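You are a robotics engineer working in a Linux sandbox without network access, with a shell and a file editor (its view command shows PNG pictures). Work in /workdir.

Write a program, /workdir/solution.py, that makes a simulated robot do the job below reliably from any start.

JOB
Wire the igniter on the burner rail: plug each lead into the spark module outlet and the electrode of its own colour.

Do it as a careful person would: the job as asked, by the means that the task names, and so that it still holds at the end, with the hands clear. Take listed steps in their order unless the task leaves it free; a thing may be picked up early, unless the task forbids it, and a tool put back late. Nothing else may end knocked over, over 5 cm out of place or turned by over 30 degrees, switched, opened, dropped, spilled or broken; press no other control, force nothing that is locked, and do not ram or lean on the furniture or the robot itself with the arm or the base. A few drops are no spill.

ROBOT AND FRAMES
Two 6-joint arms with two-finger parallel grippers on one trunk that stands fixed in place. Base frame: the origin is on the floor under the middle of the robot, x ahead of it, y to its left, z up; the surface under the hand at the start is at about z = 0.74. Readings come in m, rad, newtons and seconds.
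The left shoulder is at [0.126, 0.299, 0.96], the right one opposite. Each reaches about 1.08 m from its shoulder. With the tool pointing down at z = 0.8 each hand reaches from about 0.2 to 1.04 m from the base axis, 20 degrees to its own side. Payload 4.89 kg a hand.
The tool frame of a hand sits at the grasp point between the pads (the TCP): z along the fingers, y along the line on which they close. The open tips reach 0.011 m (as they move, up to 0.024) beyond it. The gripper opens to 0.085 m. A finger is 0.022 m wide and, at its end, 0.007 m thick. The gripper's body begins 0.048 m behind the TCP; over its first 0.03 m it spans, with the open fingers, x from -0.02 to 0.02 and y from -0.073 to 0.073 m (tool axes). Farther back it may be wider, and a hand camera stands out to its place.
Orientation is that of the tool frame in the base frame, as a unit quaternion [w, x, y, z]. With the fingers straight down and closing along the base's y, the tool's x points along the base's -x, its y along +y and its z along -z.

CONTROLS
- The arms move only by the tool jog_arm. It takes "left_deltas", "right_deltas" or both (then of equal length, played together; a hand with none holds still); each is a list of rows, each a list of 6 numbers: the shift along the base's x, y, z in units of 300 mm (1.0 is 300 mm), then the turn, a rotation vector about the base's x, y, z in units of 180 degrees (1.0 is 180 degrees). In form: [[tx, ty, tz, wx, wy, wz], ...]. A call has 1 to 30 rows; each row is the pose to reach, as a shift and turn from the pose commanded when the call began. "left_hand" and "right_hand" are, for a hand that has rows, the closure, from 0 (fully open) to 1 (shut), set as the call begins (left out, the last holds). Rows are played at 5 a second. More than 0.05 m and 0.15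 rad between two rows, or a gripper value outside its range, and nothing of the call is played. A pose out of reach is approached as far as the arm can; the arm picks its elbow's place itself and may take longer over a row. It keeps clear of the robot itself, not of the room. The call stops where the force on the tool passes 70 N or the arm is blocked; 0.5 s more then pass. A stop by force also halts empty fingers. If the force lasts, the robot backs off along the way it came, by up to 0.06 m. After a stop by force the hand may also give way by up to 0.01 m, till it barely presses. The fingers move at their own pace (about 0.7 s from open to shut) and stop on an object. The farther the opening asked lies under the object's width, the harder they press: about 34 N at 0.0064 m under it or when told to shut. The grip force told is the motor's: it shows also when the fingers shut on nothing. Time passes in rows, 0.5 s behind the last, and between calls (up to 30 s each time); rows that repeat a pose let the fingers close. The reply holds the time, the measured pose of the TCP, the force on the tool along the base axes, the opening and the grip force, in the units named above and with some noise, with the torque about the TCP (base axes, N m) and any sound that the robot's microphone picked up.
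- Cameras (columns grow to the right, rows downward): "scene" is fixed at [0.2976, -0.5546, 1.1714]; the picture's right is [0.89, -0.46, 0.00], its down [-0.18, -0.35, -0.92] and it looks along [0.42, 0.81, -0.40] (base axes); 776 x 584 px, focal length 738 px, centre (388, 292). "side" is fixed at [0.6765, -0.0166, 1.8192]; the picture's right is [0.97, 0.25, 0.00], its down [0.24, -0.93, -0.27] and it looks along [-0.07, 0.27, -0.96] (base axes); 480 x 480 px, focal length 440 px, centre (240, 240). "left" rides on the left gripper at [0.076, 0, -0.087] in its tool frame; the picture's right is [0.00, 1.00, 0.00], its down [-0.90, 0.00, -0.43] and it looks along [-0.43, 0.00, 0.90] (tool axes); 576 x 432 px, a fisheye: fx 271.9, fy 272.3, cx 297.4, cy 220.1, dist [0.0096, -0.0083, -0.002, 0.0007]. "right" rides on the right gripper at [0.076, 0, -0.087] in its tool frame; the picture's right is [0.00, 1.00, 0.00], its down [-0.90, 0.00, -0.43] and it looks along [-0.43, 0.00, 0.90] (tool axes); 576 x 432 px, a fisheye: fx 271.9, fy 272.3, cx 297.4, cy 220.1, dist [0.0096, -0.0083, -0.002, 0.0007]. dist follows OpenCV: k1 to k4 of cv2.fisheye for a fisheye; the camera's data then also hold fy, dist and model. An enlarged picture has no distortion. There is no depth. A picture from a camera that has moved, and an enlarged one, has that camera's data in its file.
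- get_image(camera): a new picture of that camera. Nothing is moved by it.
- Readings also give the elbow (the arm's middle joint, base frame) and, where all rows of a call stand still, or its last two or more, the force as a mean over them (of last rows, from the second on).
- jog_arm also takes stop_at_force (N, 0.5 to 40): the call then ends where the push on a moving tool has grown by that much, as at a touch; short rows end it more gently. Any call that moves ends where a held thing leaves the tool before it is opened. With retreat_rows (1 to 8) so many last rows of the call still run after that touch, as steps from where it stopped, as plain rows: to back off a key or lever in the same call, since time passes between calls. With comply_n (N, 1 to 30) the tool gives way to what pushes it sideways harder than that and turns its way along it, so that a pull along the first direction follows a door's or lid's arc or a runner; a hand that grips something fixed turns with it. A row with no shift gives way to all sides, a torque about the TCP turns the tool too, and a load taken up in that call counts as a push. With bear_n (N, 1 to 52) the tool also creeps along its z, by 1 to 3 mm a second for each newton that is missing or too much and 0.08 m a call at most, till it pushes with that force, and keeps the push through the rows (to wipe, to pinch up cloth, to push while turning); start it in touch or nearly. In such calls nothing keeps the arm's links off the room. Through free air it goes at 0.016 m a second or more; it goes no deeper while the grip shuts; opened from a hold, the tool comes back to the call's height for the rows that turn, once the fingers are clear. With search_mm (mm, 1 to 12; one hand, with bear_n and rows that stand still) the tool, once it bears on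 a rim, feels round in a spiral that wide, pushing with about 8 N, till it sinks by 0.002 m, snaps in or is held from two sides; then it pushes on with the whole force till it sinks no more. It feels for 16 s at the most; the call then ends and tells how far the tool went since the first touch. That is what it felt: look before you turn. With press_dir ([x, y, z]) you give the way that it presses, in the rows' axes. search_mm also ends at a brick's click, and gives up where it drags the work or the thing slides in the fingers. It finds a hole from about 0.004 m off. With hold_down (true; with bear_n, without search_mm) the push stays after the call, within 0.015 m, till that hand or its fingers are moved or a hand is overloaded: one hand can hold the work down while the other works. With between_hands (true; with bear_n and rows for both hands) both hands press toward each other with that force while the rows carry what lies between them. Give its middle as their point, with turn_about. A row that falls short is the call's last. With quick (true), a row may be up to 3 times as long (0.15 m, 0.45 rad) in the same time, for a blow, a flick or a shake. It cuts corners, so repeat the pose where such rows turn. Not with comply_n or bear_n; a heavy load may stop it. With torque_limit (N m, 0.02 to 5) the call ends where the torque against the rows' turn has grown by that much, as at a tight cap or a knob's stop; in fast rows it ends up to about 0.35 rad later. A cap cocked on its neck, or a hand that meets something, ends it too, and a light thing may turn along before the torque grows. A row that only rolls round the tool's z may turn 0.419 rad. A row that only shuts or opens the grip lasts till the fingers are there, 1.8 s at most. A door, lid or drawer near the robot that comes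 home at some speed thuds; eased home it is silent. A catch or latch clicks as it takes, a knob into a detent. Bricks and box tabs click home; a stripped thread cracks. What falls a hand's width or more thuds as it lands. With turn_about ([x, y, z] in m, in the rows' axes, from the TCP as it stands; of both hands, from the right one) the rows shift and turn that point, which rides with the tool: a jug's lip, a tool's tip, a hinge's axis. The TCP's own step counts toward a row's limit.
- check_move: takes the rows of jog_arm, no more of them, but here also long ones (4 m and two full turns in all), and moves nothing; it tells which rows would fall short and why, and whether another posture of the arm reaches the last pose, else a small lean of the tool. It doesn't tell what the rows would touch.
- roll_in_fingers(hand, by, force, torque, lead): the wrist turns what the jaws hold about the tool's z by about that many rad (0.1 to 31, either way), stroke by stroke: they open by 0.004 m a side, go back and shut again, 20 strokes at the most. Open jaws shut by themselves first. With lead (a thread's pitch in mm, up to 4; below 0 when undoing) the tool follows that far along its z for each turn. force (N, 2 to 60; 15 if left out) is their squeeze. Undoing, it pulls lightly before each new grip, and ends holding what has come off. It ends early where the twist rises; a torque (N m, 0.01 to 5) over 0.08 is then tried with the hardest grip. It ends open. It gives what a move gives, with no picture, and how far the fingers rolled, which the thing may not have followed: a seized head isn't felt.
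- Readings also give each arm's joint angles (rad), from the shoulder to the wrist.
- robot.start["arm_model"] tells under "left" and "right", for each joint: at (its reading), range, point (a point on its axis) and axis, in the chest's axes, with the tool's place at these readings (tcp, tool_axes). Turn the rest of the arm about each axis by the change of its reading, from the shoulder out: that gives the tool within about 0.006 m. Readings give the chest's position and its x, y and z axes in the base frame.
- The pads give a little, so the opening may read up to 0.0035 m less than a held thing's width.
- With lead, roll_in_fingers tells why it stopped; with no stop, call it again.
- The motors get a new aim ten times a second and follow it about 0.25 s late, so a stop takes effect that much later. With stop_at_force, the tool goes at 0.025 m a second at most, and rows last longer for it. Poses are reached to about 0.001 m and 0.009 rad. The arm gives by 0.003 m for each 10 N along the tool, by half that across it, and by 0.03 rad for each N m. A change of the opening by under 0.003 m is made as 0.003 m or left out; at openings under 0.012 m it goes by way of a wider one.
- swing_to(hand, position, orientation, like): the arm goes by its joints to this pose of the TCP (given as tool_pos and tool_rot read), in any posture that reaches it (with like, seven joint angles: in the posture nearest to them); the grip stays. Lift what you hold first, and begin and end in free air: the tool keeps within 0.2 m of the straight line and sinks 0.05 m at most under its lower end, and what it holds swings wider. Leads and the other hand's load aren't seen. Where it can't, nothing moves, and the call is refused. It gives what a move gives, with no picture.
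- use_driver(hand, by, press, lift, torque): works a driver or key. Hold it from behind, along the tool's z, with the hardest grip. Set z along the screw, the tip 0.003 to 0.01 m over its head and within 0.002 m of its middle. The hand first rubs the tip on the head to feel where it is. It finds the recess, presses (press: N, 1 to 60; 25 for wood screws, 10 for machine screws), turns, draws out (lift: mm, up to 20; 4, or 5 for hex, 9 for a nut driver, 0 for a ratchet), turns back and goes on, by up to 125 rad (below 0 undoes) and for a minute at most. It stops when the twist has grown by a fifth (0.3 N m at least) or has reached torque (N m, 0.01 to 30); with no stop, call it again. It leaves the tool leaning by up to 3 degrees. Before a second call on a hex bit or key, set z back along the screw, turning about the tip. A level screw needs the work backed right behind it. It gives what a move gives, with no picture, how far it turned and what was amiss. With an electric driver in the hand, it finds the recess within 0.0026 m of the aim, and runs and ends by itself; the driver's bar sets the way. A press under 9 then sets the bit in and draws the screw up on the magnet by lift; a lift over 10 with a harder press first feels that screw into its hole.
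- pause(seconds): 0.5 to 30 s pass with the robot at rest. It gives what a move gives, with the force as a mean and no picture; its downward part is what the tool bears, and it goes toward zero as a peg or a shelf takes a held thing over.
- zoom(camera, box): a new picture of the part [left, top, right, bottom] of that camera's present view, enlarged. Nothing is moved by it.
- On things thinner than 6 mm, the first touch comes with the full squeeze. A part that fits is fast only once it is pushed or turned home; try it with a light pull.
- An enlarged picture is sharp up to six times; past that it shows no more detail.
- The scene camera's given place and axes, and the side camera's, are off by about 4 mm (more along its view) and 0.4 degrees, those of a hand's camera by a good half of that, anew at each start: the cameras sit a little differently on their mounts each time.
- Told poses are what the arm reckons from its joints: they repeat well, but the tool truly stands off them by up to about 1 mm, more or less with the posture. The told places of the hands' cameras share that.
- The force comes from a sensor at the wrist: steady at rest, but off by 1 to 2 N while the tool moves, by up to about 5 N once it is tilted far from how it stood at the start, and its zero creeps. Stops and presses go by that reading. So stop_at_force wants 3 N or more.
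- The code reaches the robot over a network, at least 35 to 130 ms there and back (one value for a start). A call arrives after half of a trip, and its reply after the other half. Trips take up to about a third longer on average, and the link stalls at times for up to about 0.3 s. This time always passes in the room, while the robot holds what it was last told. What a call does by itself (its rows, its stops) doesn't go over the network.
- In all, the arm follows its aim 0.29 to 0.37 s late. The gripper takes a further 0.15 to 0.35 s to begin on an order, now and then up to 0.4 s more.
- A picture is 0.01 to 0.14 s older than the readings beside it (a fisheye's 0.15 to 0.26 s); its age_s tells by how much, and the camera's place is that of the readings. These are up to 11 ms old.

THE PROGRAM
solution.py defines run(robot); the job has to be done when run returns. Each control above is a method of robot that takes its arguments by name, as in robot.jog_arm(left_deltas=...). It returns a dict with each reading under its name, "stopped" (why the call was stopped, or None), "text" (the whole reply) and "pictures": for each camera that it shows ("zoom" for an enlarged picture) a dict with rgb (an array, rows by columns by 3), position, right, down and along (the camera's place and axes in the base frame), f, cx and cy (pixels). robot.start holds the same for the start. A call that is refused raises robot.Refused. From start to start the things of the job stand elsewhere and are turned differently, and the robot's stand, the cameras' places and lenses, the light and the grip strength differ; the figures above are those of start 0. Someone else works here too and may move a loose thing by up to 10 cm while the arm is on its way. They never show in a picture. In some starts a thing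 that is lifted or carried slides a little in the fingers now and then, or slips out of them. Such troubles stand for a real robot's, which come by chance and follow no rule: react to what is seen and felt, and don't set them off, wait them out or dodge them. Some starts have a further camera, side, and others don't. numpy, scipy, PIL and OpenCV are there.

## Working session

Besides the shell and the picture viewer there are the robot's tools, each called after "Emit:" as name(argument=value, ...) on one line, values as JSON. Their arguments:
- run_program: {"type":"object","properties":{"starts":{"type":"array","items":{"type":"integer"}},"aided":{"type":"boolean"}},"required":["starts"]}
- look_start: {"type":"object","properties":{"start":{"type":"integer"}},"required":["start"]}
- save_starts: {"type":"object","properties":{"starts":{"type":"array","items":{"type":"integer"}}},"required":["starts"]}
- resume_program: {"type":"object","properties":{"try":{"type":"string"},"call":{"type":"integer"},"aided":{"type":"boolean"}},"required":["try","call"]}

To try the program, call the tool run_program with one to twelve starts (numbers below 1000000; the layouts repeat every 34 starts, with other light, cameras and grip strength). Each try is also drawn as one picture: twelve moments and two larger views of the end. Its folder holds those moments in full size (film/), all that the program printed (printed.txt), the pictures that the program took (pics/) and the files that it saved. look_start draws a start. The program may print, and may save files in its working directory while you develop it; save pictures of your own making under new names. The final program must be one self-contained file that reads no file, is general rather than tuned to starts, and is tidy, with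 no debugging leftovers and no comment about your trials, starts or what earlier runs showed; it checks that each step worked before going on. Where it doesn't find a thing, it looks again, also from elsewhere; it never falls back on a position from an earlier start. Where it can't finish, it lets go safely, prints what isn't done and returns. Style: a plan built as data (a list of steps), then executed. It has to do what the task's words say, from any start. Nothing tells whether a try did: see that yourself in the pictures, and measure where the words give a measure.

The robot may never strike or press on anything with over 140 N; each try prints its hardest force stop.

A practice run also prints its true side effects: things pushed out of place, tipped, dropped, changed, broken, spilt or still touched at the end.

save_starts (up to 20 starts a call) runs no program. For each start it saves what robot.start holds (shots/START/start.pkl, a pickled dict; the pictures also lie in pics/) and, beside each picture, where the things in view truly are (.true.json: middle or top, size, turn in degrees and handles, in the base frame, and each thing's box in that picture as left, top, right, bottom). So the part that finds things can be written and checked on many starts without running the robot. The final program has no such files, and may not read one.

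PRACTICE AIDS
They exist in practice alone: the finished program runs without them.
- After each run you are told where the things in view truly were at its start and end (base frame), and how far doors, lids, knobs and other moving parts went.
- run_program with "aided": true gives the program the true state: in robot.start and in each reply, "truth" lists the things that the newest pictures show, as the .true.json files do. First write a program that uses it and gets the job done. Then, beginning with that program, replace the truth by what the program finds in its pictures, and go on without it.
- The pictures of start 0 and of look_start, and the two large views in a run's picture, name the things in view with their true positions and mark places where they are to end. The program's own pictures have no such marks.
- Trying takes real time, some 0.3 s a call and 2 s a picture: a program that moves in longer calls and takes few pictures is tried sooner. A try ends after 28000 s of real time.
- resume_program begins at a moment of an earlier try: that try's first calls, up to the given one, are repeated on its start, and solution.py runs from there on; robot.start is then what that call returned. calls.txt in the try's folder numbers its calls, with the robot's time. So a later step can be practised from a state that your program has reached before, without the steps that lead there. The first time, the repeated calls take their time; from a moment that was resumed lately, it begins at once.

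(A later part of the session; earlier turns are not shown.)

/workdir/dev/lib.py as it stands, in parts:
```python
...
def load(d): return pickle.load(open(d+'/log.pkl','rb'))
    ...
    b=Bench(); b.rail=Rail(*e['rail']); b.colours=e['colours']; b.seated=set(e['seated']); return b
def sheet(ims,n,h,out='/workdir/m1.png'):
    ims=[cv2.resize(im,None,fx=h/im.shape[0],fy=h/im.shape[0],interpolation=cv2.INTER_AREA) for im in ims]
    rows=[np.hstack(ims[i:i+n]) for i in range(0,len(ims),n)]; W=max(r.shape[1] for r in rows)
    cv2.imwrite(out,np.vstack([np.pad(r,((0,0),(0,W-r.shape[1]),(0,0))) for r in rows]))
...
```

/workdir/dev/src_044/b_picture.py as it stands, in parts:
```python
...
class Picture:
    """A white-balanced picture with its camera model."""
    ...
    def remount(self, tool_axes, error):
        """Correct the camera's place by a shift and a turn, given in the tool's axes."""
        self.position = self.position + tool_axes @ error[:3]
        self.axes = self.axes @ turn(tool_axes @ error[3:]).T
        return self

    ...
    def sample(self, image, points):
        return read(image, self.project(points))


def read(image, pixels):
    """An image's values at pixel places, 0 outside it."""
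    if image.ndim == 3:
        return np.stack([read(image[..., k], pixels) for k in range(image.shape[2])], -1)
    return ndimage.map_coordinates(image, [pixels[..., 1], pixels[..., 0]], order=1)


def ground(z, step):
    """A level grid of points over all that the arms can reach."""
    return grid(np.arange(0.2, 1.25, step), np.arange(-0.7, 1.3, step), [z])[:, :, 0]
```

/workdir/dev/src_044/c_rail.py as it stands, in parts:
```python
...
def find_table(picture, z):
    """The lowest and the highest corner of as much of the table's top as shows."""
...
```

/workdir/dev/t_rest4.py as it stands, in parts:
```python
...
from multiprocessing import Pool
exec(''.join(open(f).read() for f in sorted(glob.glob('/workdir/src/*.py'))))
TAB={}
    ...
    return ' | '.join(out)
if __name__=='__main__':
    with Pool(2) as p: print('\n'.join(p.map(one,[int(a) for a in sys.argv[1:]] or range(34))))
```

Emit:
run_program(starts=[380,312,368,374,347,362,364,372,343,349,350,363], aided=true)

```text
start 380: the program ran to its end; ended at 873 s after 386 calls; force stops 0; side effects: none; picture: runs/047_start380/film.png
truly, at the start (base frame, m): yellow igniter lead middle [0.84, 0.666, 0.746]; yellow plug middle [0.734, 0.688, 0.75], turned -89.0 degrees; yellow plug middle [0.734, 0.64, 0.75], turned -89.0 degrees; blue igniter lead middle [0.842, 0.55, 0.746]; blue plug middle [0.735, 0.572, 0.75], turned -89.0 degrees; blue plug middle [0.736, 0.524, 0.75], turned -89.0 degrees; red igniter lead middle [0.815, 0.028, 0.746]; red plug middle [0.708, 0.051, 0.75], turned -90.0 degrees; red plug middle [0.708, 0.004, 0.75], turned -90.0 degrees; green igniter lead middle [0.814, -0.089, 0.746]; green plug middle [0.708, -0.064, 0.75], turned -90.0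 degrees; green plug middle [0.708, -0.113, 0.75], turned -90.0 degrees; second lead tray middle [0.782, -0.031, 0.747], turned -90.0 degrees
truly, at the end (base frame, m): yellow igniter lead middle [0.764, 0.255, 0.819]; yellow plug middle [0.685, 0.237, 0.803], turned -92.0 degrees; yellow plug middle [0.747, 0.333, 0.803], turned 52.0 degrees; blue igniter lead middle [0.767, 0.254, 0.819]; blue plug middle [0.682, 0.271, 0.803], turned -95.0 degrees; blue plug middle [0.764, 0.182, 0.803], turned 103.0 degrees; red igniter lead middle [0.754, 0.345, 0.827]; red plug middle [0.678, 0.305, 0.803], turned -60.0 degrees; red plug middle [0.739, 0.409, 0.803], turned -93.0 degrees; green igniter lead middle [0.766, 0.331, 0.858]; green plug middle [0.674, 0.338, 0.803], turned -75.0 degrees; green plug middle [0.756, 0.258, 0.803], turned -76.0 degrees; burner rail middle [0.744, 0.295, 0.766], turned -84.0 degrees
All four leads are plugged in at both ends.

start 312: the program ran to its end; ended at 872 s after 393 calls; force stops 0; side effects: none; picture: runs/047_start312/film.png
truly, at the start (base frame, m): yellow igniter lead middle [0.84, 0.666, 0.746]; yellow plug middle [0.734, 0.688, 0.75], turned -89.0 degrees; yellow plug middle [0.734, 0.64, 0.75], turned -89.0 degrees; blue igniter lead middle [0.842, 0.55, 0.746]; blue plug middle [0.735, 0.572, 0.75], turned -89.0 degrees; blue plug middle [0.736, 0.524, 0.75], turned -89.0 degrees; red igniter lead middle [0.815, 0.028, 0.746]; red plug middle [0.708, 0.051, 0.75], turned -90.0 degrees; red plug middle [0.708, 0.004, 0.75], turned -90.0 degrees; green igniter lead middle [0.814, -0.089, 0.746]; green plug middle [0.708, -0.064, 0.75], turned -90.0 degrees; green plug middle [0.708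, -0.113, 0.75], turned -90.0 degrees; second lead tray middle [0.782, -0.031, 0.747], turned -90.0 degrees
truly, at the end (base frame, m): yellow igniter lead middle [0.777, 0.265, 0.828]; yellow plug middle [0.747, 0.333, 0.803], turned -86.0 degrees; yellow plug middle [0.685, 0.237, 0.803], turned -76.0 degrees; blue igniter lead middle [0.762, 0.251, 0.812]; blue plug middle [0.682, 0.271, 0.803], turned -91.0 degrees; blue plug middle [0.764, 0.182, 0.803], turned 94.0 degrees; red igniter lead middle [0.757, 0.341, 0.839]; red plug middle [0.678, 0.305, 0.803], turned -63.0 degrees; red plug middle [0.739, 0.409, 0.803], turned -28.0 degrees; green igniter lead middle [0.766, 0.332, 0.858]; green plug middle [0.674, 0.338, 0.803], turned -75.0 degrees; green plug middle [0.756, 0.258, 0.803], turned -69.0 degrees; burner rail middle [0.744, 0.295, 0.766], turned -84.0 degrees
All four leads are plugged in at both ends.

start 368: the program ran to its end; ended at 806 s after 358 calls; force stops 0; side effects: none; picture: runs/047_start368/film.png
truly, at the start (base frame, m): yellow igniter lead middle [0.712, 0.748, 0.746]; yellow plug middle [0.603, 0.745, 0.75], turned -75.0 degrees; yellow plug middle [0.615, 0.698, 0.75], turned -75.0 degrees; blue igniter lead middle [0.741, 0.636, 0.746]; blue plug middle [0.632, 0.632, 0.75], turned -75.0 degrees; blue plug middle [0.644, 0.586, 0.75], turned -75.0 degrees; red igniter lead middle [0.806, 0.058, 0.746]; red plug middle [0.698, 0.042, 0.75], turned -69.0 degrees; red plug middle [0.715, -0.003, 0.75], turned -69.0 degrees; green igniter lead middle [0.847, -0.051, 0.746]; green plug middle [0.739, -0.066, 0.75], turned -69.0 degrees; green plug middle [0.756, -0.111, 0.75], turned -69.0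 degrees; burner rail middle [0.692, 0.351, 0.766], turned -86.0 degrees; second lead tray middle [0.796, -0.008, 0.747], turned -69.0 degrees; first lead tray middle [0.695, 0.684, 0.747], turned -75.0 degrees
truly, at the end (base frame, m): yellow igniter lead middle [0.724, 0.326, 0.815]; yellow plug middle [0.696, 0.39, 0.803], turned -123.0 degrees; yellow plug middle [0.631, 0.295, 0.803], turned -84.0 degrees; blue igniter lead middle [0.702, 0.29, 0.804]; blue plug middle [0.708, 0.238, 0.803], turned -132.0 degrees; blue plug middle [0.628, 0.329, 0.803], turned -136.0 degrees; red igniter lead middle [0.708, 0.392, 0.834]; red plug middle [0.626, 0.363, 0.803], turned -105.0 degrees; red plug middle [0.691, 0.465, 0.803], turned -82.0 degrees; green igniter lead middle [0.712, 0.378, 0.874]; green plug middle [0.624, 0.397, 0.803], turned -76.0 degrees; green plug middle [0.702, 0.314, 0.803], turned -105.0 degrees; burner rail middle [0.692, 0.351, 0.766], turned -86.0 degrees
All four leads are plugged in at both ends.

start 374: the program ran to its end; ended at 842 s after 380 calls; force stops 0; side effects: none; picture: runs/047_start374/film.png
truly, at the start (base frame, m): yellow igniter lead middle [0.817, 0.678, 0.746]; yellow plug middle [0.716, 0.719, 0.75], turned -100.0 degrees; yellow plug middle [0.708, 0.672, 0.75], turned -100.0 degrees; blue igniter lead middle [0.798, 0.564, 0.746]; blue plug middle [0.697, 0.605, 0.75], turned -100.0 degrees; blue plug middle [0.689, 0.558, 0.75], turned -100.0 degrees; red igniter lead middle [0.701, 0.002, 0.746]; red plug middle [0.594, 0.026, 0.75], turned -90.0 degrees; red plug middle [0.594, -0.022, 0.75], turned -90.0 degrees; green igniter lead middle [0.701, -0.114, 0.746]; green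 plug middle [0.594, -0.09, 0.75], turned -90.0 degrees; green plug middle [0.594, -0.138, 0.75], turned -90.0 degrees; second lead tray middle [0.668, -0.056, 0.747], turned -90.0 degrees; first lead tray middle [0.775, 0.626, 0.747], turned -100.0 degrees; burner rail middle [0.726, 0.288, 0.766], turned -80.0 degrees
truly, at the end (base frame, m): yellow igniter lead middle [0.752, 0.253, 0.816]; yellow plug middle [0.726, 0.327, 0.803], turned -145.0 degrees; yellow plug middle [0.671, 0.226, 0.803], turned -73.0 degrees; blue igniter lead middle [0.72, 0.178, 0.805]; blue plug middle [0.753, 0.177, 0.803], turned -125.0 degrees; blue plug middle [0.664, 0.26, 0.803], turned -92.0 degrees; red igniter lead middle [0.736, 0.327, 0.849]; red plug middle [0.659, 0.293, 0.803], turned -87.0 degrees; red plug middle [0.712, 0.402, 0.803], turned -51.0 degrees; green igniter lead middle [0.739, 0.325, 0.861]; green plug middle [0.652, 0.327, 0.803], turned 55.0 degrees; green plug middle [0.74, 0.252, 0.803], turned -49.0 degrees; burner rail middle [0.726, 0.288, 0.766], turned -80.0 degrees
All four leads are plugged in at both ends.

start 347: the program ran to its end; ended at 755 s after 358 calls; force stops 0; side effects: none; picture: runs/047_start347/film.png
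truly, at the start (base frame, m): yellow igniter lead middle [0.791, 0.721, 0.746]; yellow plug middle [0.687, 0.756, 0.75], turned -96.0 degrees; yellow plug middle [0.682, 0.708, 0.75], turned -96.0 degrees; blue igniter lead middle [0.778, 0.605, 0.746]; blue plug middle [0.675, 0.64, 0.75], turned -96.0 degrees; blue plug middle [0.67, 0.593, 0.75], turned -96.0 degrees; red igniter lead middle [0.782, 0.083, 0.746]; red plug middle [0.675, 0.101, 0.75], turned -87.0 degrees; red plug middle [0.677, 0.054, 0.75], turned -87.0 degrees; green igniter lead middle [0.788, -0.033, 0.746]; green plug middle [0.68, -0.014, 0.75], turned -87.0 degrees; green plug middle [0.683, -0.062, 0.75], turned -87.0 degrees; second lead tray middle [0.753, 0.023, 0.747], turned -87.0 degrees
truly, at the end (base frame, m): yellow igniter lead middle [0.742, 0.323, 0.826]; yellow plug middle [0.718, 0.381, 0.803], turned -87.0 degrees; yellow plug middle [0.662, 0.281, 0.803], turned -74.0 degrees; blue igniter lead middle [0.725, 0.239, 0.805]; blue plug middle [0.744, 0.231, 0.803], turned -105.0 degrees; blue plug middle [0.657, 0.315, 0.803], turned -109.0 degrees; red igniter lead middle [0.716, 0.412, 0.814]; red plug middle [0.651, 0.348, 0.803], turned -67.0 degrees; red plug middle [0.705, 0.456, 0.803], turned -34.0 degrees; green igniter lead middle [0.734, 0.373, 0.872]; green plug middle [0.645, 0.381, 0.803], turned -88.0 degrees; green plug middle [0.732, 0.306, 0.803], turned -81.0 degrees; burner rail middle [0.718, 0.342, 0.766], turned -80.0 degrees
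All four leads are plugged in at both ends.

start 362: the program ran to its end; ended at 841 s after 375 calls; force stops 0; side effects: none; picture: runs/047_start362/film.png
truly, at the start (base frame, m): yellow igniter lead middle [0.796, 0.723, 0.746]; yellow plug middle [0.709, 0.788, 0.75], turned -114.0 degrees; yellow plug middle [0.689, 0.745, 0.75], turned -114.0 degrees; blue igniter lead middle [0.748, 0.618, 0.746]; blue plug middle [0.661, 0.683, 0.75], turned -114.0 degrees; blue plug middle [0.642, 0.639, 0.75], turned -114.0 degrees; red igniter lead middle [0.822, 0.094, 0.746]; red plug middle [0.714, 0.108, 0.75], turned -85.0 degrees; red plug middle [0.717, 0.061, 0.75], turned -85.0 degrees; green igniter lead middle [0.831, -0.022, 0.746]; green plug middle [0.723, -0.007, 0.75], turned -85.0 degrees; green plug middle [0.727, -0.055, 0.75], turned -85.0 degrees; second lead tray middle [0.794, 0.033, 0.747], turned -85.0 degrees; first lead tray middle [0.743, 0.683, 0.747], turned -114.0 degrees; burner rail middle [0.757, 0.335, 0.766], turned -89.0 degrees
truly, at the end (base frame, m): yellow igniter lead middle [0.782, 0.302, 0.819]; yellow plug middle [0.763, 0.374, 0.803], turned -144.0 degrees; yellow plug middle [0.692, 0.283, 0.803], turned -63.0 degrees; blue igniter lead middle [0.74, 0.263, 0.803]; blue plug middle [0.766, 0.222, 0.803], turned -156.0 degrees; blue plug middle [0.692, 0.317, 0.803], turned -172.0 degrees; red igniter lead middle [0.768, 0.409, 0.814]; red plug middle [0.691, 0.351, 0.803], turned -66.0 degrees; red plug middle [0.761, 0.45, 0.803], turned -76.0 degrees; green igniter lead middle [0.776, 0.363, 0.875]; green plug middle [0.691, 0.385, 0.803], turned -93.0 degrees; green plug middle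 [0.765, 0.298, 0.803], turned -93.0 degrees; burner rail middle [0.757, 0.335, 0.766], turned -89.0 degrees
All four leads are plugged in at both ends.

start 364: the program ran to its end; ended at 843 s after 378 calls; force stops 0; side effects: none; picture: runs/047_start364/film.png
truly, at the start (base frame, m): yellow igniter lead middle [0.827, 0.675, 0.746]; yellow plug middle [0.72, 0.699, 0.75], turned -90.0 degrees; yellow plug middle [0.72, 0.651, 0.75], turned -90.0 degrees; blue igniter lead middle [0.827, 0.559, 0.746]; blue plug middle [0.72, 0.583, 0.75], turned -90.0 degrees; blue plug middle [0.72, 0.535, 0.75], turned -90.0 degrees; red igniter lead middle [0.783, 0.019, 0.746]; red plug middle [0.682, 0.061, 0.75], turned -100.0 degrees; red plug middle [0.674, 0.014, 0.75], turned -100.0 degrees; green igniter lead middle [0.763, -0.095, 0.746]; green plug middle [0.662, -0.053, 0.75], turned -100.0 degrees; green plug middle [0.654, -0.101, 0.75], turned -100.0 degrees; second lead tray middle [0.741, -0.033, 0.747], turned -100.0 degrees; first lead tray middle [0.794, 0.617, 0.747], turned -90.0 degrees; burner rail middle [0.728, 0.294, 0.766], turned -97.0 degrees
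truly, at the end (base frame, m): yellow igniter lead middle [0.751, 0.262, 0.815]; yellow plug middle [0.74, 0.331, 0.803], turned -137.0 degrees; yellow plug middle [0.657, 0.252, 0.803], turned -90.0 degrees; blue igniter lead middle [0.724, 0.224, 0.805]; blue plug middle [0.721, 0.18, 0.803], turned -145.0 degrees; blue plug middle [0.661, 0.286, 0.803], turned -127.0 degrees; red igniter lead middle [0.75, 0.334, 0.833]; red plug middle [0.666, 0.319, 0.803], turned -71.0 degrees; red plug middle [0.749, 0.407, 0.803], turned -91.0 degrees; green igniter lead middle [0.76, 0.325, 0.85]; green plug middle [0.67, 0.353, 0.803], turned -87.0 degrees; green plug middle [0.73, 0.256, 0.803], turned -94.0 degrees; burner rail middle [0.728, 0.294, 0.766], turned -97.0 degrees
All four leads are plugged in at both ends.

start 372: the program ran to its end; ended at 876 s after 384 calls; force stops 0; side effects: none; picture: runs/047_start372/film.png
truly, at the start (base frame, m): yellow igniter lead middle [0.753, 0.776, 0.746]; yellow plug middle [0.655, 0.825, 0.75], turned -104.0 degrees; yellow plug middle [0.644, 0.779, 0.75], turned -104.0 degrees; blue igniter lead middle [0.724, 0.664, 0.746]; blue plug middle [0.627, 0.713, 0.75], turned -104.0 degrees; blue plug middle [0.616, 0.666, 0.75], turned -104.0 degrees; red igniter lead middle [0.808, 0.128, 0.746]; red plug middle [0.706, 0.167, 0.75], turned -99.0 degrees; red plug middle [0.699, 0.12, 0.75], turned -99.0 degrees; green igniter lead middle [0.79, 0.013, 0.746]; green plug middle [0.688, 0.053, 0.75], turned -99.0 degrees; green plug middle [0.681, 0.005, 0.75], turned -99.0 degrees; first lead tray middle [0.707, 0.728, 0.747], turned -104.0 degrees; burner rail middle [0.714, 0.4,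 0.766], turned -92.0 degrees; second lead tray middle [0.767, 0.075, 0.747], turned -99.0 degrees
truly, at the end (base frame, m): yellow igniter lead middle [0.739, 0.368, 0.815]; yellow plug middle [0.722, 0.438, 0.803], turned -139.0 degrees; yellow plug middle [0.647, 0.352, 0.803], turned -86.0 degrees; blue igniter lead middle [0.692, 0.327, 0.803]; blue plug middle [0.717, 0.286, 0.803], turned -169.0 degrees; blue plug middle [0.648, 0.386, 0.803], turned 159.0 degrees; red igniter lead middle [0.731, 0.439, 0.831]; red plug middle [0.65, 0.42, 0.803], turned -66.0 degrees; red plug middle [0.725, 0.514, 0.803], turned -120.0 degrees; green igniter lead middle [0.743, 0.433, 0.851]; green plug middle [0.651, 0.454, 0.803], turned -85.0 degrees; green plug middle [0.72, 0.362, 0.803], turned -86.0 degrees; burner rail middle [0.714, 0.4, 0.766], turned -92.0 degrees
All four leads are plugged in at both ends.

start 343: the program ran to its end; ended at 1365 s after 658 calls; force stops 0; side effects: none; picture: runs/047_start343/film.png
truly, at the start (base frame, m): yellow igniter lead middle [0.823, 0.778, 0.746]; yellow plug middle [0.727, 0.83, 0.75], turned -106.0 degrees; yellow plug middle [0.714, 0.784, 0.75], turned -106.0 degrees; blue igniter lead middle [0.79, 0.667, 0.746]; blue plug middle [0.695, 0.719, 0.75], turned -106.0 degrees; blue plug middle [0.682, 0.673, 0.75], turned -106.0 degrees; red igniter lead middle [0.852, 0.106, 0.746]; red plug middle [0.758, 0.161, 0.75], turned -108.0 degrees; red plug middle [0.744, 0.116, 0.75], turned -108.0 degrees; green igniter lead middle [0.817, -0.004, 0.746]; green plug middle [0.723, 0.051, 0.75], turned -108.0 degrees; green plug middle [0.708, 0.005, 0.75], turned -108.0 degrees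; second lead tray middle [0.804, 0.061, 0.747], turned -108.0 degrees; burner rail middle [0.713, 0.396, 0.766], turned -89.0 degrees; first lead tray middle [0.775, 0.731, 0.747], turned -106.0 degrees
truly, at the end (base frame, m): yellow igniter lead middle [0.742, 0.369, 0.836]; yellow plug middle [0.719, 0.434, 0.803], turned -117.0 degrees; yellow plug middle [0.648, 0.345, 0.803], turned -82.0 degrees; blue igniter lead middle [0.726, 0.306, 0.826]; blue plug middle [0.721, 0.282, 0.803], turned -110.0 degrees; blue plug middle [0.648, 0.378, 0.803], turned -111.0 degrees; red igniter lead middle [0.732, 0.437, 0.838]; red plug middle [0.647, 0.413, 0.803], turned -82.0 degrees; red plug middle [0.718, 0.51, 0.803], turned -125.0 degrees; green igniter lead middle [0.555, 0.403, 0.761]; green plug middle [0.647, 0.447, 0.803], turned 45.0 degrees; green plug middle [0.512, 0.383, 0.604], turned 177.0 degrees; burner rail middle [0.713, 0.396, 0.766], turned -89.0 degrees
green electrode: no loose plug of this colour was found
green electrode: no loose plug of this colour was found
green electrode: no loose plug of this colour was found
green electrode: the plug has moved
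green electrode: the fingers can get neither at the plug nor at its cord
green electrode: no loose plug of this colour was found
Not plugged in: green electrode

start 349: the program ran to its end; ended at 798 s after 364 calls; force stops 0; side effects: none; picture: runs/047_start349/film.png
truly, at the start (base frame, m): yellow igniter lead middle [0.827, 0.731, 0.746]; yellow plug middle [0.719, 0.749, 0.75], turned -87.0 degrees; yellow plug middle [0.722, 0.701, 0.75], turned -87.0 degrees; blue igniter lead middle [0.833, 0.616, 0.746]; blue plug middle [0.726, 0.633, 0.75], turned -87.0 degrees; blue plug middle [0.729, 0.585, 0.75], turned -87.0 degrees; red igniter lead middle [0.81, 0.084, 0.746]; red plug middle [0.701, 0.087, 0.75], turned -79.0 degrees; red plug middle [0.71, 0.04, 0.75], turned -79.0 degrees; green igniter lead middle [0.832, -0.03, 0.746]; green plug middle [0.723, -0.027, 0.75], turned -79.0 degrees; green plug middle [0.732, -0.074, 0.75], turned -79.0 degrees; second lead tray middle [0.789, 0.021, 0.747], turned -79.0 degrees; burner rail middle [0.702, 0.347, 0.766], turned -83.0 degrees
truly, at the end (base frame, m): yellow igniter lead middle [0.73, 0.316, 0.816]; yellow plug middle [0.704, 0.385, 0.803], turned -104.0 degrees; yellow plug middle [0.643, 0.288, 0.803], turned -103.0 degrees; blue igniter lead middle [0.687, 0.237, 0.806]; blue plug middle [0.722, 0.234, 0.803], turned -130.0 degrees; blue plug middle [0.639, 0.322, 0.803], turned -93.0 degrees; red igniter lead middle [0.714, 0.39, 0.834]; red plug middle [0.635, 0.356, 0.803], turned -52.0 degrees; red plug middle [0.695, 0.461, 0.803], turned -70.0 degrees; green igniter lead middle [0.719, 0.377, 0.873]; green plug middle [0.631, 0.39, 0.803],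 turned -94.0 degrees; green plug middle [0.713, 0.31, 0.803], turned -68.0 degrees; burner rail middle [0.702, 0.347, 0.766], turned -83.0 degrees
All four leads are plugged in at both ends.

start 350: the program ran to its end; ended at 820 s after 372 calls; force stops 0; side effects: none; picture: runs/047_start350/film.png
truly, at the start (base frame, m): yellow igniter lead middle [0.749, 0.796, 0.746]; yellow plug middle [0.647, 0.832, 0.75], turned -97.0 degrees; yellow plug middle [0.641, 0.785, 0.75], turned -97.0 degrees; blue igniter lead middle [0.735, 0.681, 0.746]; blue plug middle [0.632, 0.717, 0.75], turned -97.0 degrees; blue plug middle [0.626, 0.67, 0.75], turned -97.0 degrees; red igniter lead middle [0.747, 0.119, 0.746]; red plug middle [0.644, 0.154, 0.75], turned -96.0 degrees; red plug middle [0.639, 0.107, 0.75], turned -97.0 degrees; green igniter lead middle [0.734, 0.003, 0.746]; green plug middle [0.631, 0.039, 0.75], turned -96.0 degrees; green plug middle [0.625, -0.009, 0.75], turned -97.0 degrees; second lead tray middle [0.708, 0.065, 0.747], turned -97.0 degrees
truly, at the end (base frame, m): yellow igniter lead middle [0.782, 0.354, 0.827]; yellow plug middle [0.755, 0.422, 0.803], turned -144.0 degrees; yellow plug middle [0.687, 0.33, 0.803], turned -70.0 degrees; blue igniter lead middle [0.763, 0.341, 0.813]; blue plug middle [0.762, 0.27, 0.803], turned -127.0 degrees; blue plug middle [0.686, 0.364, 0.803], turned -99.0 degrees; red igniter lead middle [0.766, 0.426, 0.844]; red plug middle [0.684, 0.398, 0.803], turned -66.0 degrees; red plug middle [0.752, 0.498, 0.803], turned -46.0 degrees; green igniter lead middle [0.77, 0.413, 0.87]; green plug middle [0.683, 0.432, 0.803], turned -96.0 degrees; green plug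 middle [0.759, 0.346, 0.803], turned -79.0 degrees; burner rail middle [0.75, 0.384, 0.766], turned -87.0 degrees
All four leads are plugged in at both ends.

start 363: the program ran to its end; ended at 759 s after 359 calls; force stops 0; side effects: none; picture: runs/047_start363/film.png
truly, at the start (base frame, m): yellow igniter lead middle [0.736, 0.76, 0.746]; yellow plug middle [0.627, 0.757, 0.75], turned -76.0 degrees; yellow plug middle [0.639, 0.711, 0.75], turned -76.0 degrees; blue igniter lead middle [0.764, 0.648, 0.746]; blue plug middle [0.655, 0.645, 0.75], turned -76.0 degrees; blue plug middle [0.667, 0.598, 0.75], turned -76.0 degrees; red igniter lead middle [0.772, 0.053, 0.746]; red plug middle [0.663, 0.047, 0.75], turned -75.0 degrees; red plug middle [0.675, 0.001, 0.75], turned -75.0 degrees; green igniter lead middle [0.802, -0.059, 0.746]; green plug middle [0.693, -0.064, 0.75], turned -75.0 degrees; green plug middle [0.706, -0.111, 0.75], turned -75.0 degrees; burner rail middle [0.73, 0.339, 0.766], turned -85.0 degrees; first lead tray middle [0.719, 0.696, 0.747], turned -76.0 degrees
truly, at the end (base frame, m): yellow igniter lead middle [0.76, 0.314, 0.818]; yellow plug middle [0.734, 0.378, 0.803], turned -111.0 degrees; yellow plug middle [0.669, 0.283, 0.803], turned -81.0 degrees; blue igniter lead middle [0.744, 0.265, 0.808]; blue plug middle [0.746, 0.226, 0.803], turned -108.0 degrees; blue plug middle [0.666, 0.317, 0.803], turned -96.0 degrees; red igniter lead middle [0.744, 0.383, 0.841]; red plug middle [0.664, 0.351, 0.803], turned -107.0 degrees; red plug middle [0.728, 0.454, 0.803], turned -42.0 degrees; green igniter lead middle [0.745, 0.361, 0.882]; green plug middle [0.661, 0.385, 0.803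], turned -84.0 degrees; green plug middle [0.74, 0.302, 0.803], turned -93.0 degrees; burner rail middle [0.73, 0.339, 0.766], turned -85.0 degrees
All four leads are plugged in at both ends.
```

```bash
cd /workdir && python dev/brief.py 047 | sed 's/ ok nosnap//g' | cut -c1-330; awk '$1>=560 && $1<=900' runs/047_start343/dbg.txt | grep -E "> (connect|lay_down|recover|review|take_cord|overview)|TROUBLE|choose_grasp|resting_pose|hold bite|heard" | cut -c1-200 | head -40; grep END runs/047_start343/dbg.txt | cut -c1-200
```

```text
047_start312 | bo@35 LAY50 | be@142 CORD168 LAY199 | yo@301 LAY323 | ye@412 | ro@480 LAY505 | re@593 | go@663 LAY688 | ge@775 REV END  871.9 
047_start343 | bo@33 LAY49 | be@135 | yo@205 LAY228 | ye@317 | ro@384 LAY410 | re@498 | go@568 LAY591 | ge@684 CORD697 LAY731 [860 no loose plug of this colour was found] REV | ge@886 [984 no loose plug of this colour was found] REV | ge@1009 [1107 no loose plug of this colour was found] REV | ge@1132 [1189 the plug has moved] C
047_start347 | bo@35 LAY50 | be@132 | yo@203 LAY224 | ye@312 | ro@378 LAY398 | re@485 | go@553 LAY576 | ge@660 REV END  754.8 
047_start349 | bo@37 LAY54 | be@139 | yo@210 LAY232 | ye@323 | ro@390 LAY413 | re@503 | go@574 LAY598 nosnap | ge@701 REV END  798.4 
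047_start350 | bo@33 LAY49 | be@133 LAY156 | yo@252 LAY274 | ye@363 | ro@429 LAY449 | re@537 | go@606 LAY628 | ge@720 REV END  819.8 
047_start362 | bo@35 LAY53 | be@141 | yo@213 LAY235 | ye@326 LAY352 | ro@447 LAY468 | re@558 | go@629 LAY655 | ge@743 REV END  840.9 
047_start363 | bo@35 LAY50 | be@133 | yo@201 LAY223 | ye@315 | ro@379 LAY399 | re@486 | go@555 LAY577 | ge@663 REV END  758.7 
047_start364 | bo@36 LAY53 | be@142 | yo@213 LAY235 | ye@323 | ro@389 LAY415 | re@506 | go@577 LAY602 | ge@693 LAY719 REV END  843.2 
047_start368 | bo@33 LAY50 | be@136 | yo@205 LAY228 | ye@324 | ro@393 LAY419 | re@511 | go@585 LAY609 | ge@704 REV END  806.0 
047_start372 | bo@36 LAY53 | be@142 | yo@214 LAY236 | ye@327 | ro@395 LAY422 | re@512 | go@587 LAY609 | ge@700 CORD713 LAY747 REV END  875.8 
047_start374 | bo@35 LAY53 | be@139 | yo@210 LAY233 | ye@324 | ro@391 LAY413 | re@506 LAY530 | go@621 LAY645 | ge@744 REV END  841.6 
047_start380 | bo@36 LAY53 | be@147 CORD159 LAY191 | yo@296 LAY319 | ye@414 | ro@481 LAY502 | re@591 | go@661 LAY686 | ge@776 REV END  873.2 
 568.5 > connect [green, outlet] call 262
 568.5 > overview [[0.7113, 0.1268, 0.7592], 0.340] call 262
 581.0    choose_grasp [Plug(c=[0.7232, 0.0531, 0.7518] yaw=-18 rise=0.6), [green, outlet]] -> Grasp(yaw=-8 lean=25 d=0.0070 o=0.030) 
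 584.7    choose_grasp [Plug(c=[0.7233, 0.0533, 0.7514] yaw=-18 rise=0.4), [green, outlet]] -> Grasp(yaw=-8 lean=25 d=0.0070 o=0.030) 
 591.0 > lay_down [green] call 274
 591.0    resting_pose [green] -> Pose([0.5794, 0.1932, 0.7711] -8 -25) 
 619.2 > overview [[0.5698, 0.1945, 0.7481], 0.340] call 279
 630.3    choose_grasp [Plug(c=[0.5608, 0.1794, 0.7471] yaw=-22 rise=0.4), [green, outlet]] -> Grasp(yaw=-22 lean=45 d=0.0060 o=0.030) 
 634.1    choose_grasp [Plug(c=[0.5609, 0.1799, 0.7463] yaw=-22 rise=0.3), [green, outlet]] -> Grasp(yaw=-22 lean=45 d=0.0050 o=0.030) 
 659.1    hold bite 5.0 -> 4.6 lean 45 -> 44 along 1.3
 668.0     jog#302 [0.6267, 0.4468, 0.8189] F [1.4, -0.7, 3.8] gap 0.0128 31.7 {'bear_n': 25} sank: [-0.0008, -0.0003, -0.0111] | heard: snap | STOP row 11 (left hand): it sank and bears again, or is 
 684.2 > connect [green, electrode] call 311
 684.2 > overview [[0.703, 0.0335, 0.7546], 0.340] call 311
 697.2    choose_grasp [Plug(c=[0.7173, 0.1744, 0.7524] yaw=96 rise=5.2), [green, electrode]] -> None 
 697.2 > take_cord [green, Plug(c=[0.7173, 0.1744, 0.7524] yaw=96 rise=5.2), []] call 317
 731.9 > lay_down [green] call 332
 731.9    resting_pose [green] -> Pose([0.5508, 0.3262, 0.7681] 52 0) 
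 763.9 > overview [[0.5028, 0.2663, 0.7492], 0.340] call 337
 774.4 > overview [[0.6431, 0.3976, 0.754], 0.340] call 341
 777.5 > overview [[0.6393, 0.6776, 0.754], 0.340] call 343
 782.3 > overview [[0.6469, 0.1176, 0.754], 0.340] call 346
 787.2 > overview [[0.8131, 0.3999, 0.754], 0.340] call 348
 791.0 > overview [[0.8093, 0.6799, 0.754], 0.340] call 350
 795.9 > overview [[0.8169, 0.1199, 0.754], 0.340] call 353
 801.2 > overview [[0.5028, 0.2663, 0.7492], 0.340] call 355
 804.8 > overview [[0.6431, 0.3976, 0.754], 0.340] call 358
 808.0 > overview [[0.6393, 0.6776, 0.754], 0.340] call 361
 818.5   ! measure TROUBLE the plug did not show clearly
 818.5 > overview [[0.6469, 0.1176, 0.754], 0.340] call 367
 826.2 > overview [[0.8131, 0.3999, 0.754], 0.340] call 371
 835.8   ! measure TROUBLE the plug did not show clearly
 835.8 > overview [[0.8093, 0.6799, 0.754], 0.340] call 377
 849.5   ! measure TROUBLE the plug did not show clearly
 849.5 > overview [[0.8169, 0.1199, 0.754], 0.340] call 383
 860.8   ! measure TROUBLE the plug did not show clearly
 860.8   ! take TROUBLE no loose plug of this colour was found
 860.8 > review [] call 389
 860.8 > overview [[0.7131, 0.3986, 0.794], 0.400] call 389
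 886.4 > connect [green, electrode] call 400
 886.4 > overview [[0.5028, 0.2663, 0.7492], 0.340] call 400
1365.0 END table [[0.34, -0.2156], [1.032, 0.992]] trays [([0.776, 0.7293, 0.7415], 74), ([0.8043, 0.0642, 0.7415], 72)] order ['blue', 'yellow', 'red', 'green'] sockets {('red', 'outlet'): [0.6479, 0
```

View /workdir/runs/047_start343/film.png

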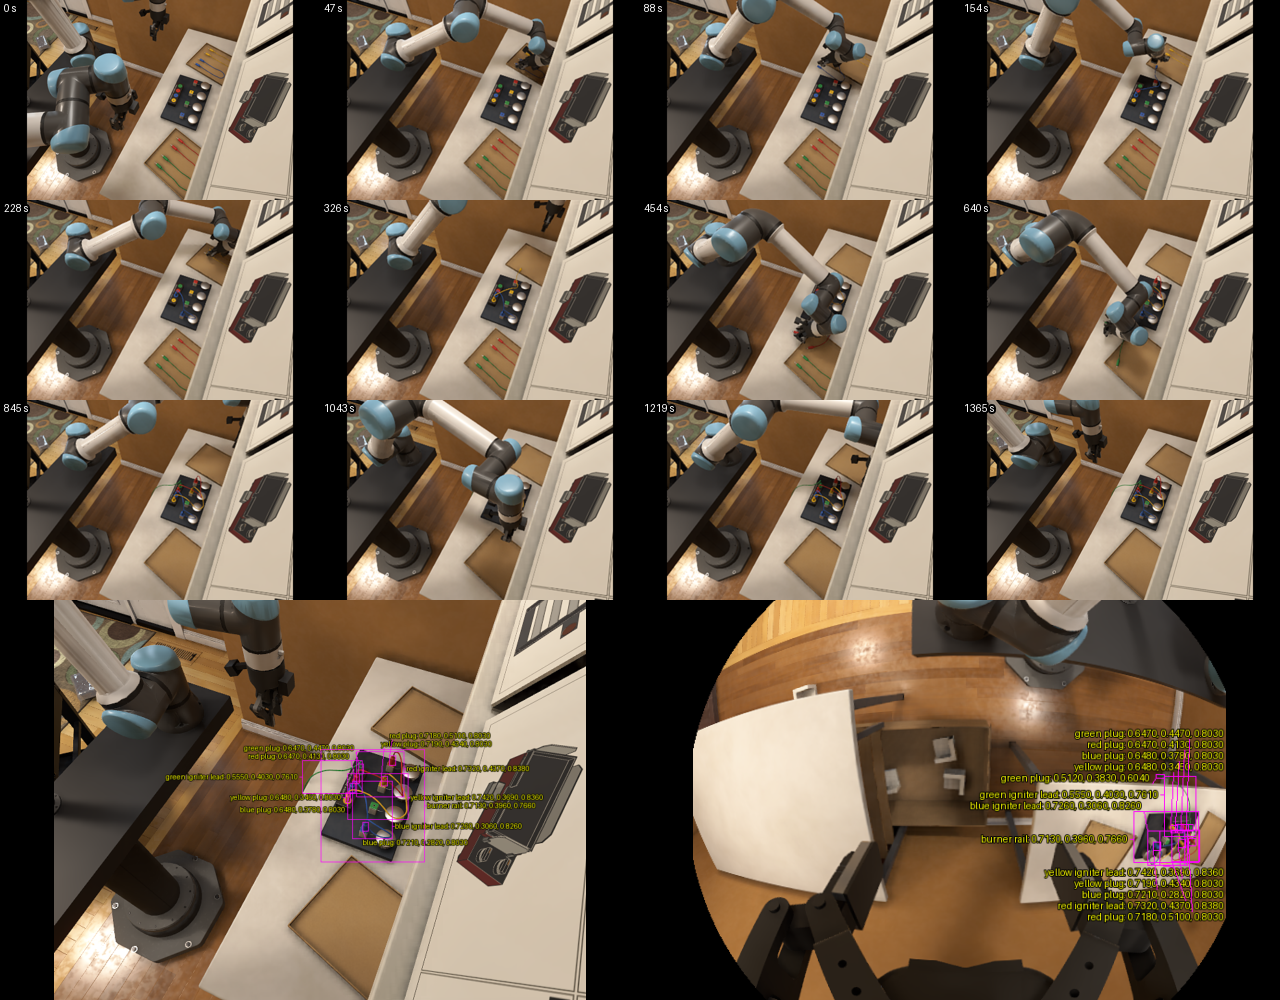

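```bash
cd /workdir && cat src/b_picture.py | sed -n 1,100p; sed -n 135,150p src/c_rail.py; cat > dev/t_tab.py <<'E'
import sys,glob,pickle
exec(''.join(open(f).read() for f in sorted(glob.glob('/workdir/src/*.py'))))
def pics(run,count=3):
    L=pickle.load(open('/workdir/runs/%s/log.pkl'%run,'rb')); out=[]
    for e in L:
        if e['tag'].startswith('overview') and e['pic'].get('dist') is not None:
            d=dict(e['pic']); d['rgb']=cv2.imdecode(d['rgb'],1)
            out.append(Picture(d,e['white']).remount(e['tool'][1],e['error']))
            if len(out)>=count: break
    return out
if __name__=='__main__':
    rows=[]
    for run in sys.argv[1:]:
        row=[]
        for p in pics(run,4):
            step=0.004; P=ground(0.741,step); rgb=p.sample(p.rgb,P); top=rgb.max(2)
            grey=(top-rgb.min(2)<0.2*top)&(top>0.5*np.percentile(p.rgb.max(2),95))
            g=ndimage.binary_opening(grey,np.ones((5,5)))
            im=np.clip(rgb,0,255).astype(np.uint8); im[g]=(im[g]*[0.6,1,0.6]).astype(np.uint8)
            im=np.ascontiguousarray(im[::-1,::-1]); t=find_table(p,0.741)
            cv2.putText(im,'%s %.3f'%(run[-3:],t[0,0]),(3,14),0,0.5,(255,0,0),1); row.append(im)
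        rows.append(np.hstack(row))
    print(P[0,0],P[-1,-1]); cv2.imwrite('/workdir/m1.png',np.vstack(rows)[...,::-1])
E
python dev/t_tab.py 047_start343 047_start380 047_start374 047_start372
```

```text
# ---------------------------------------------------------------- pictures

def table_white(rgb):
    """The camera's colour cast, from the white table: of all large things it has the most blue."""
    pixels = rgb.reshape(-1, 3).astype(float)
    table = pixels[(pixels[:, 2] > 0.62 * np.percentile(pixels[:, 2], 90)) & (pixels.max(1) < 250)]
    if len(table) < 200:
        return np.ones(3)
    return np.median(table / table.mean(1, keepdims=True), axis=0)


def excess(rgb, colour):
    """By how much a colour stands out in pixels."""
    r, g, b = np.moveaxis(rgb, -1, 0)
    if colour == "red":
        amount = r - np.maximum(g, b) - 0.6 * np.abs(g - b)
    elif colour == "green":
        amount = 1.4 * (g - np.maximum(r, b))
    elif colour == "blue":
        amount = b - 0.5 * (r + g) - 0.8 * np.maximum(r - g, 0)
    else:
        amount = np.minimum(1.5 * g - b - 0.5 * r, r - b - 2 * np.maximum(g - r, 0))
    return np.maximum(amount, 0)


class Picture:
    """A white-balanced picture with its camera model."""

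    def __init__(self, data, white=None):
        white = table_white(data["rgb"]) if white is None else white
        # All channels are cut off at the same level, so that what is overexposed stays white.
        balanced = np.minimum(data["rgb"] / white, 255 / white.max())
        self.rgb = cv2.GaussianBlur(balanced.astype(np.float32), (0, 0), 0.7)
        self.position = np.array(data["position"], float)
        u, _, vt = np.linalg.svd(np.array([data["right"], data["down"], data["along"]], float))
        self.axes = u @ vt
        self.focal = np.array([data["f"], data.get("fy", data["f"])], float)
        self.centre = np.array([data["cx"], data["cy"]], float) - 0.5
        self.dist = np.array(data["dist"], float) if data.get("model") == "fisheye" else None
        self.maps = {}

    def remount(self, tool_axes, error):
        """Correct the camera's place by a shift and a turn, given in the tool's axes."""
        self.position = self.position + tool_axes @ error[:3]
        self.axes = self.axes @ turn(tool_axes @ error[3:]).T
        return self

    def bend(self, angle):
        return 1 + angle ** 2 * np.polyval(self.dist[::-1], angle ** 2)

    def project(self, points):
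        local = (np.asarray(points) - self.position) @ self.axes.T
        if self.dist is None:
            scale = 1 / np.maximum(local[..., 2], 1e-4)
        else:
            off_axis = np.maximum(np.hypot(local[..., 0], local[..., 1]), 1e-9)
            angle = np.minimum(np.arctan2(off_axis, local[..., 2]), 1.6)
            scale = angle * self.bend(angle) / off_axis
        return self.centre + self.focal * local[..., :2] * scale[..., None]

    def rays(self, pixels):
        flat = (np.asarray(pixels, float) - self.centre) / self.focal
        if self.dist is not None:
            bent = np.maximum(np.linalg.norm(flat, axis=-1, keepdims=True), 1e-9)
            angle = bent
            for _ in range(5):
                angle = bent / self.bend(angle)
            flat = flat * np.tan(np.minimum(angle, 1.5)) / bent
        return unit(np.concatenate([flat, np.ones_like(flat[..., :1])], -1)) @ self.axes

    def at_height(self, pixels, z):
        rays = self.rays(pixels)
        return self.position + rays * ((z - self.position[2]) / np.minimum(rays[..., 2:], -1e-3))

    def shows(self, points, margin=0):
        pixels = self.project(points)
        return np.all((pixels >= margin) & (pixels <= np.array(self.rgb.shape[1::-1]) - 1 - margin), axis=-1)

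    def strength(self, colour):
        """How much each pixel has of a colour, whatever its shading: about 0.5 on a plug."""
        if colour not in self.maps:
            self.maps[colour] = excess(self.rgb, colour) / (self.rgb.max(2) + 12)
        return self.maps[colour]

    def sample(self, image, points):
        return read(image, self.project(points))


def read(image, pixels):
    """An image's values at pixel places, 0 outside it."""
    if image.ndim == 3:
        return np.stack([read(image[..., k], pixels) for k in range(image.shape[2])], -1)
    return ndimage.map_coordinates(image, [pixels[..., 1], pixels[..., 0]], order=1)


def ground(z, step):
    """A level grid of points over all that the arms can reach."""
    return grid(np.arange(0.2, 1.25, step), np.arange(-0.7, 1.3, step), [z])[:, :, 0]


    brown = cv2.morphologyEx(brown.astype(np.uint8), cv2.MORPH_CLOSE, np.ones((3, 3), np.uint8))
    brown = cv2.morphologyEx(ndimage.binary_fill_holes(brown).astype(np.uint8), cv2.MORPH_OPEN,
                             cv2.getStructuringElement(cv2.MORPH_ELLIPSE, (13, 13)))
    trays = []
    for outline in cv2.findContours(brown, cv2.RETR_EXTERNAL, cv2.CHAIN_APPROX_NONE)[0]:
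        edge = points[outline[:, 0, 1], outline[:, 0, 0], :2].astype(np.float32)
        middle, size, angle = cv2.minAreaRect(edge)
        if np.abs(np.sort(size) - TRAY_SIZE).max() < 0.02 and np.linalg.norm(middle - picture.position[:2]) < 0.25:
            size = np.array(TRAY_SIZE if size[0] < size[1] else TRAY_SIZE[::-1])
            trays.append(Tray(np.r_[middle, z], np.radians(angle), size))
    return trays


[ 0.2   -0.7    0.741] [1.248 1.296 0.741]
```

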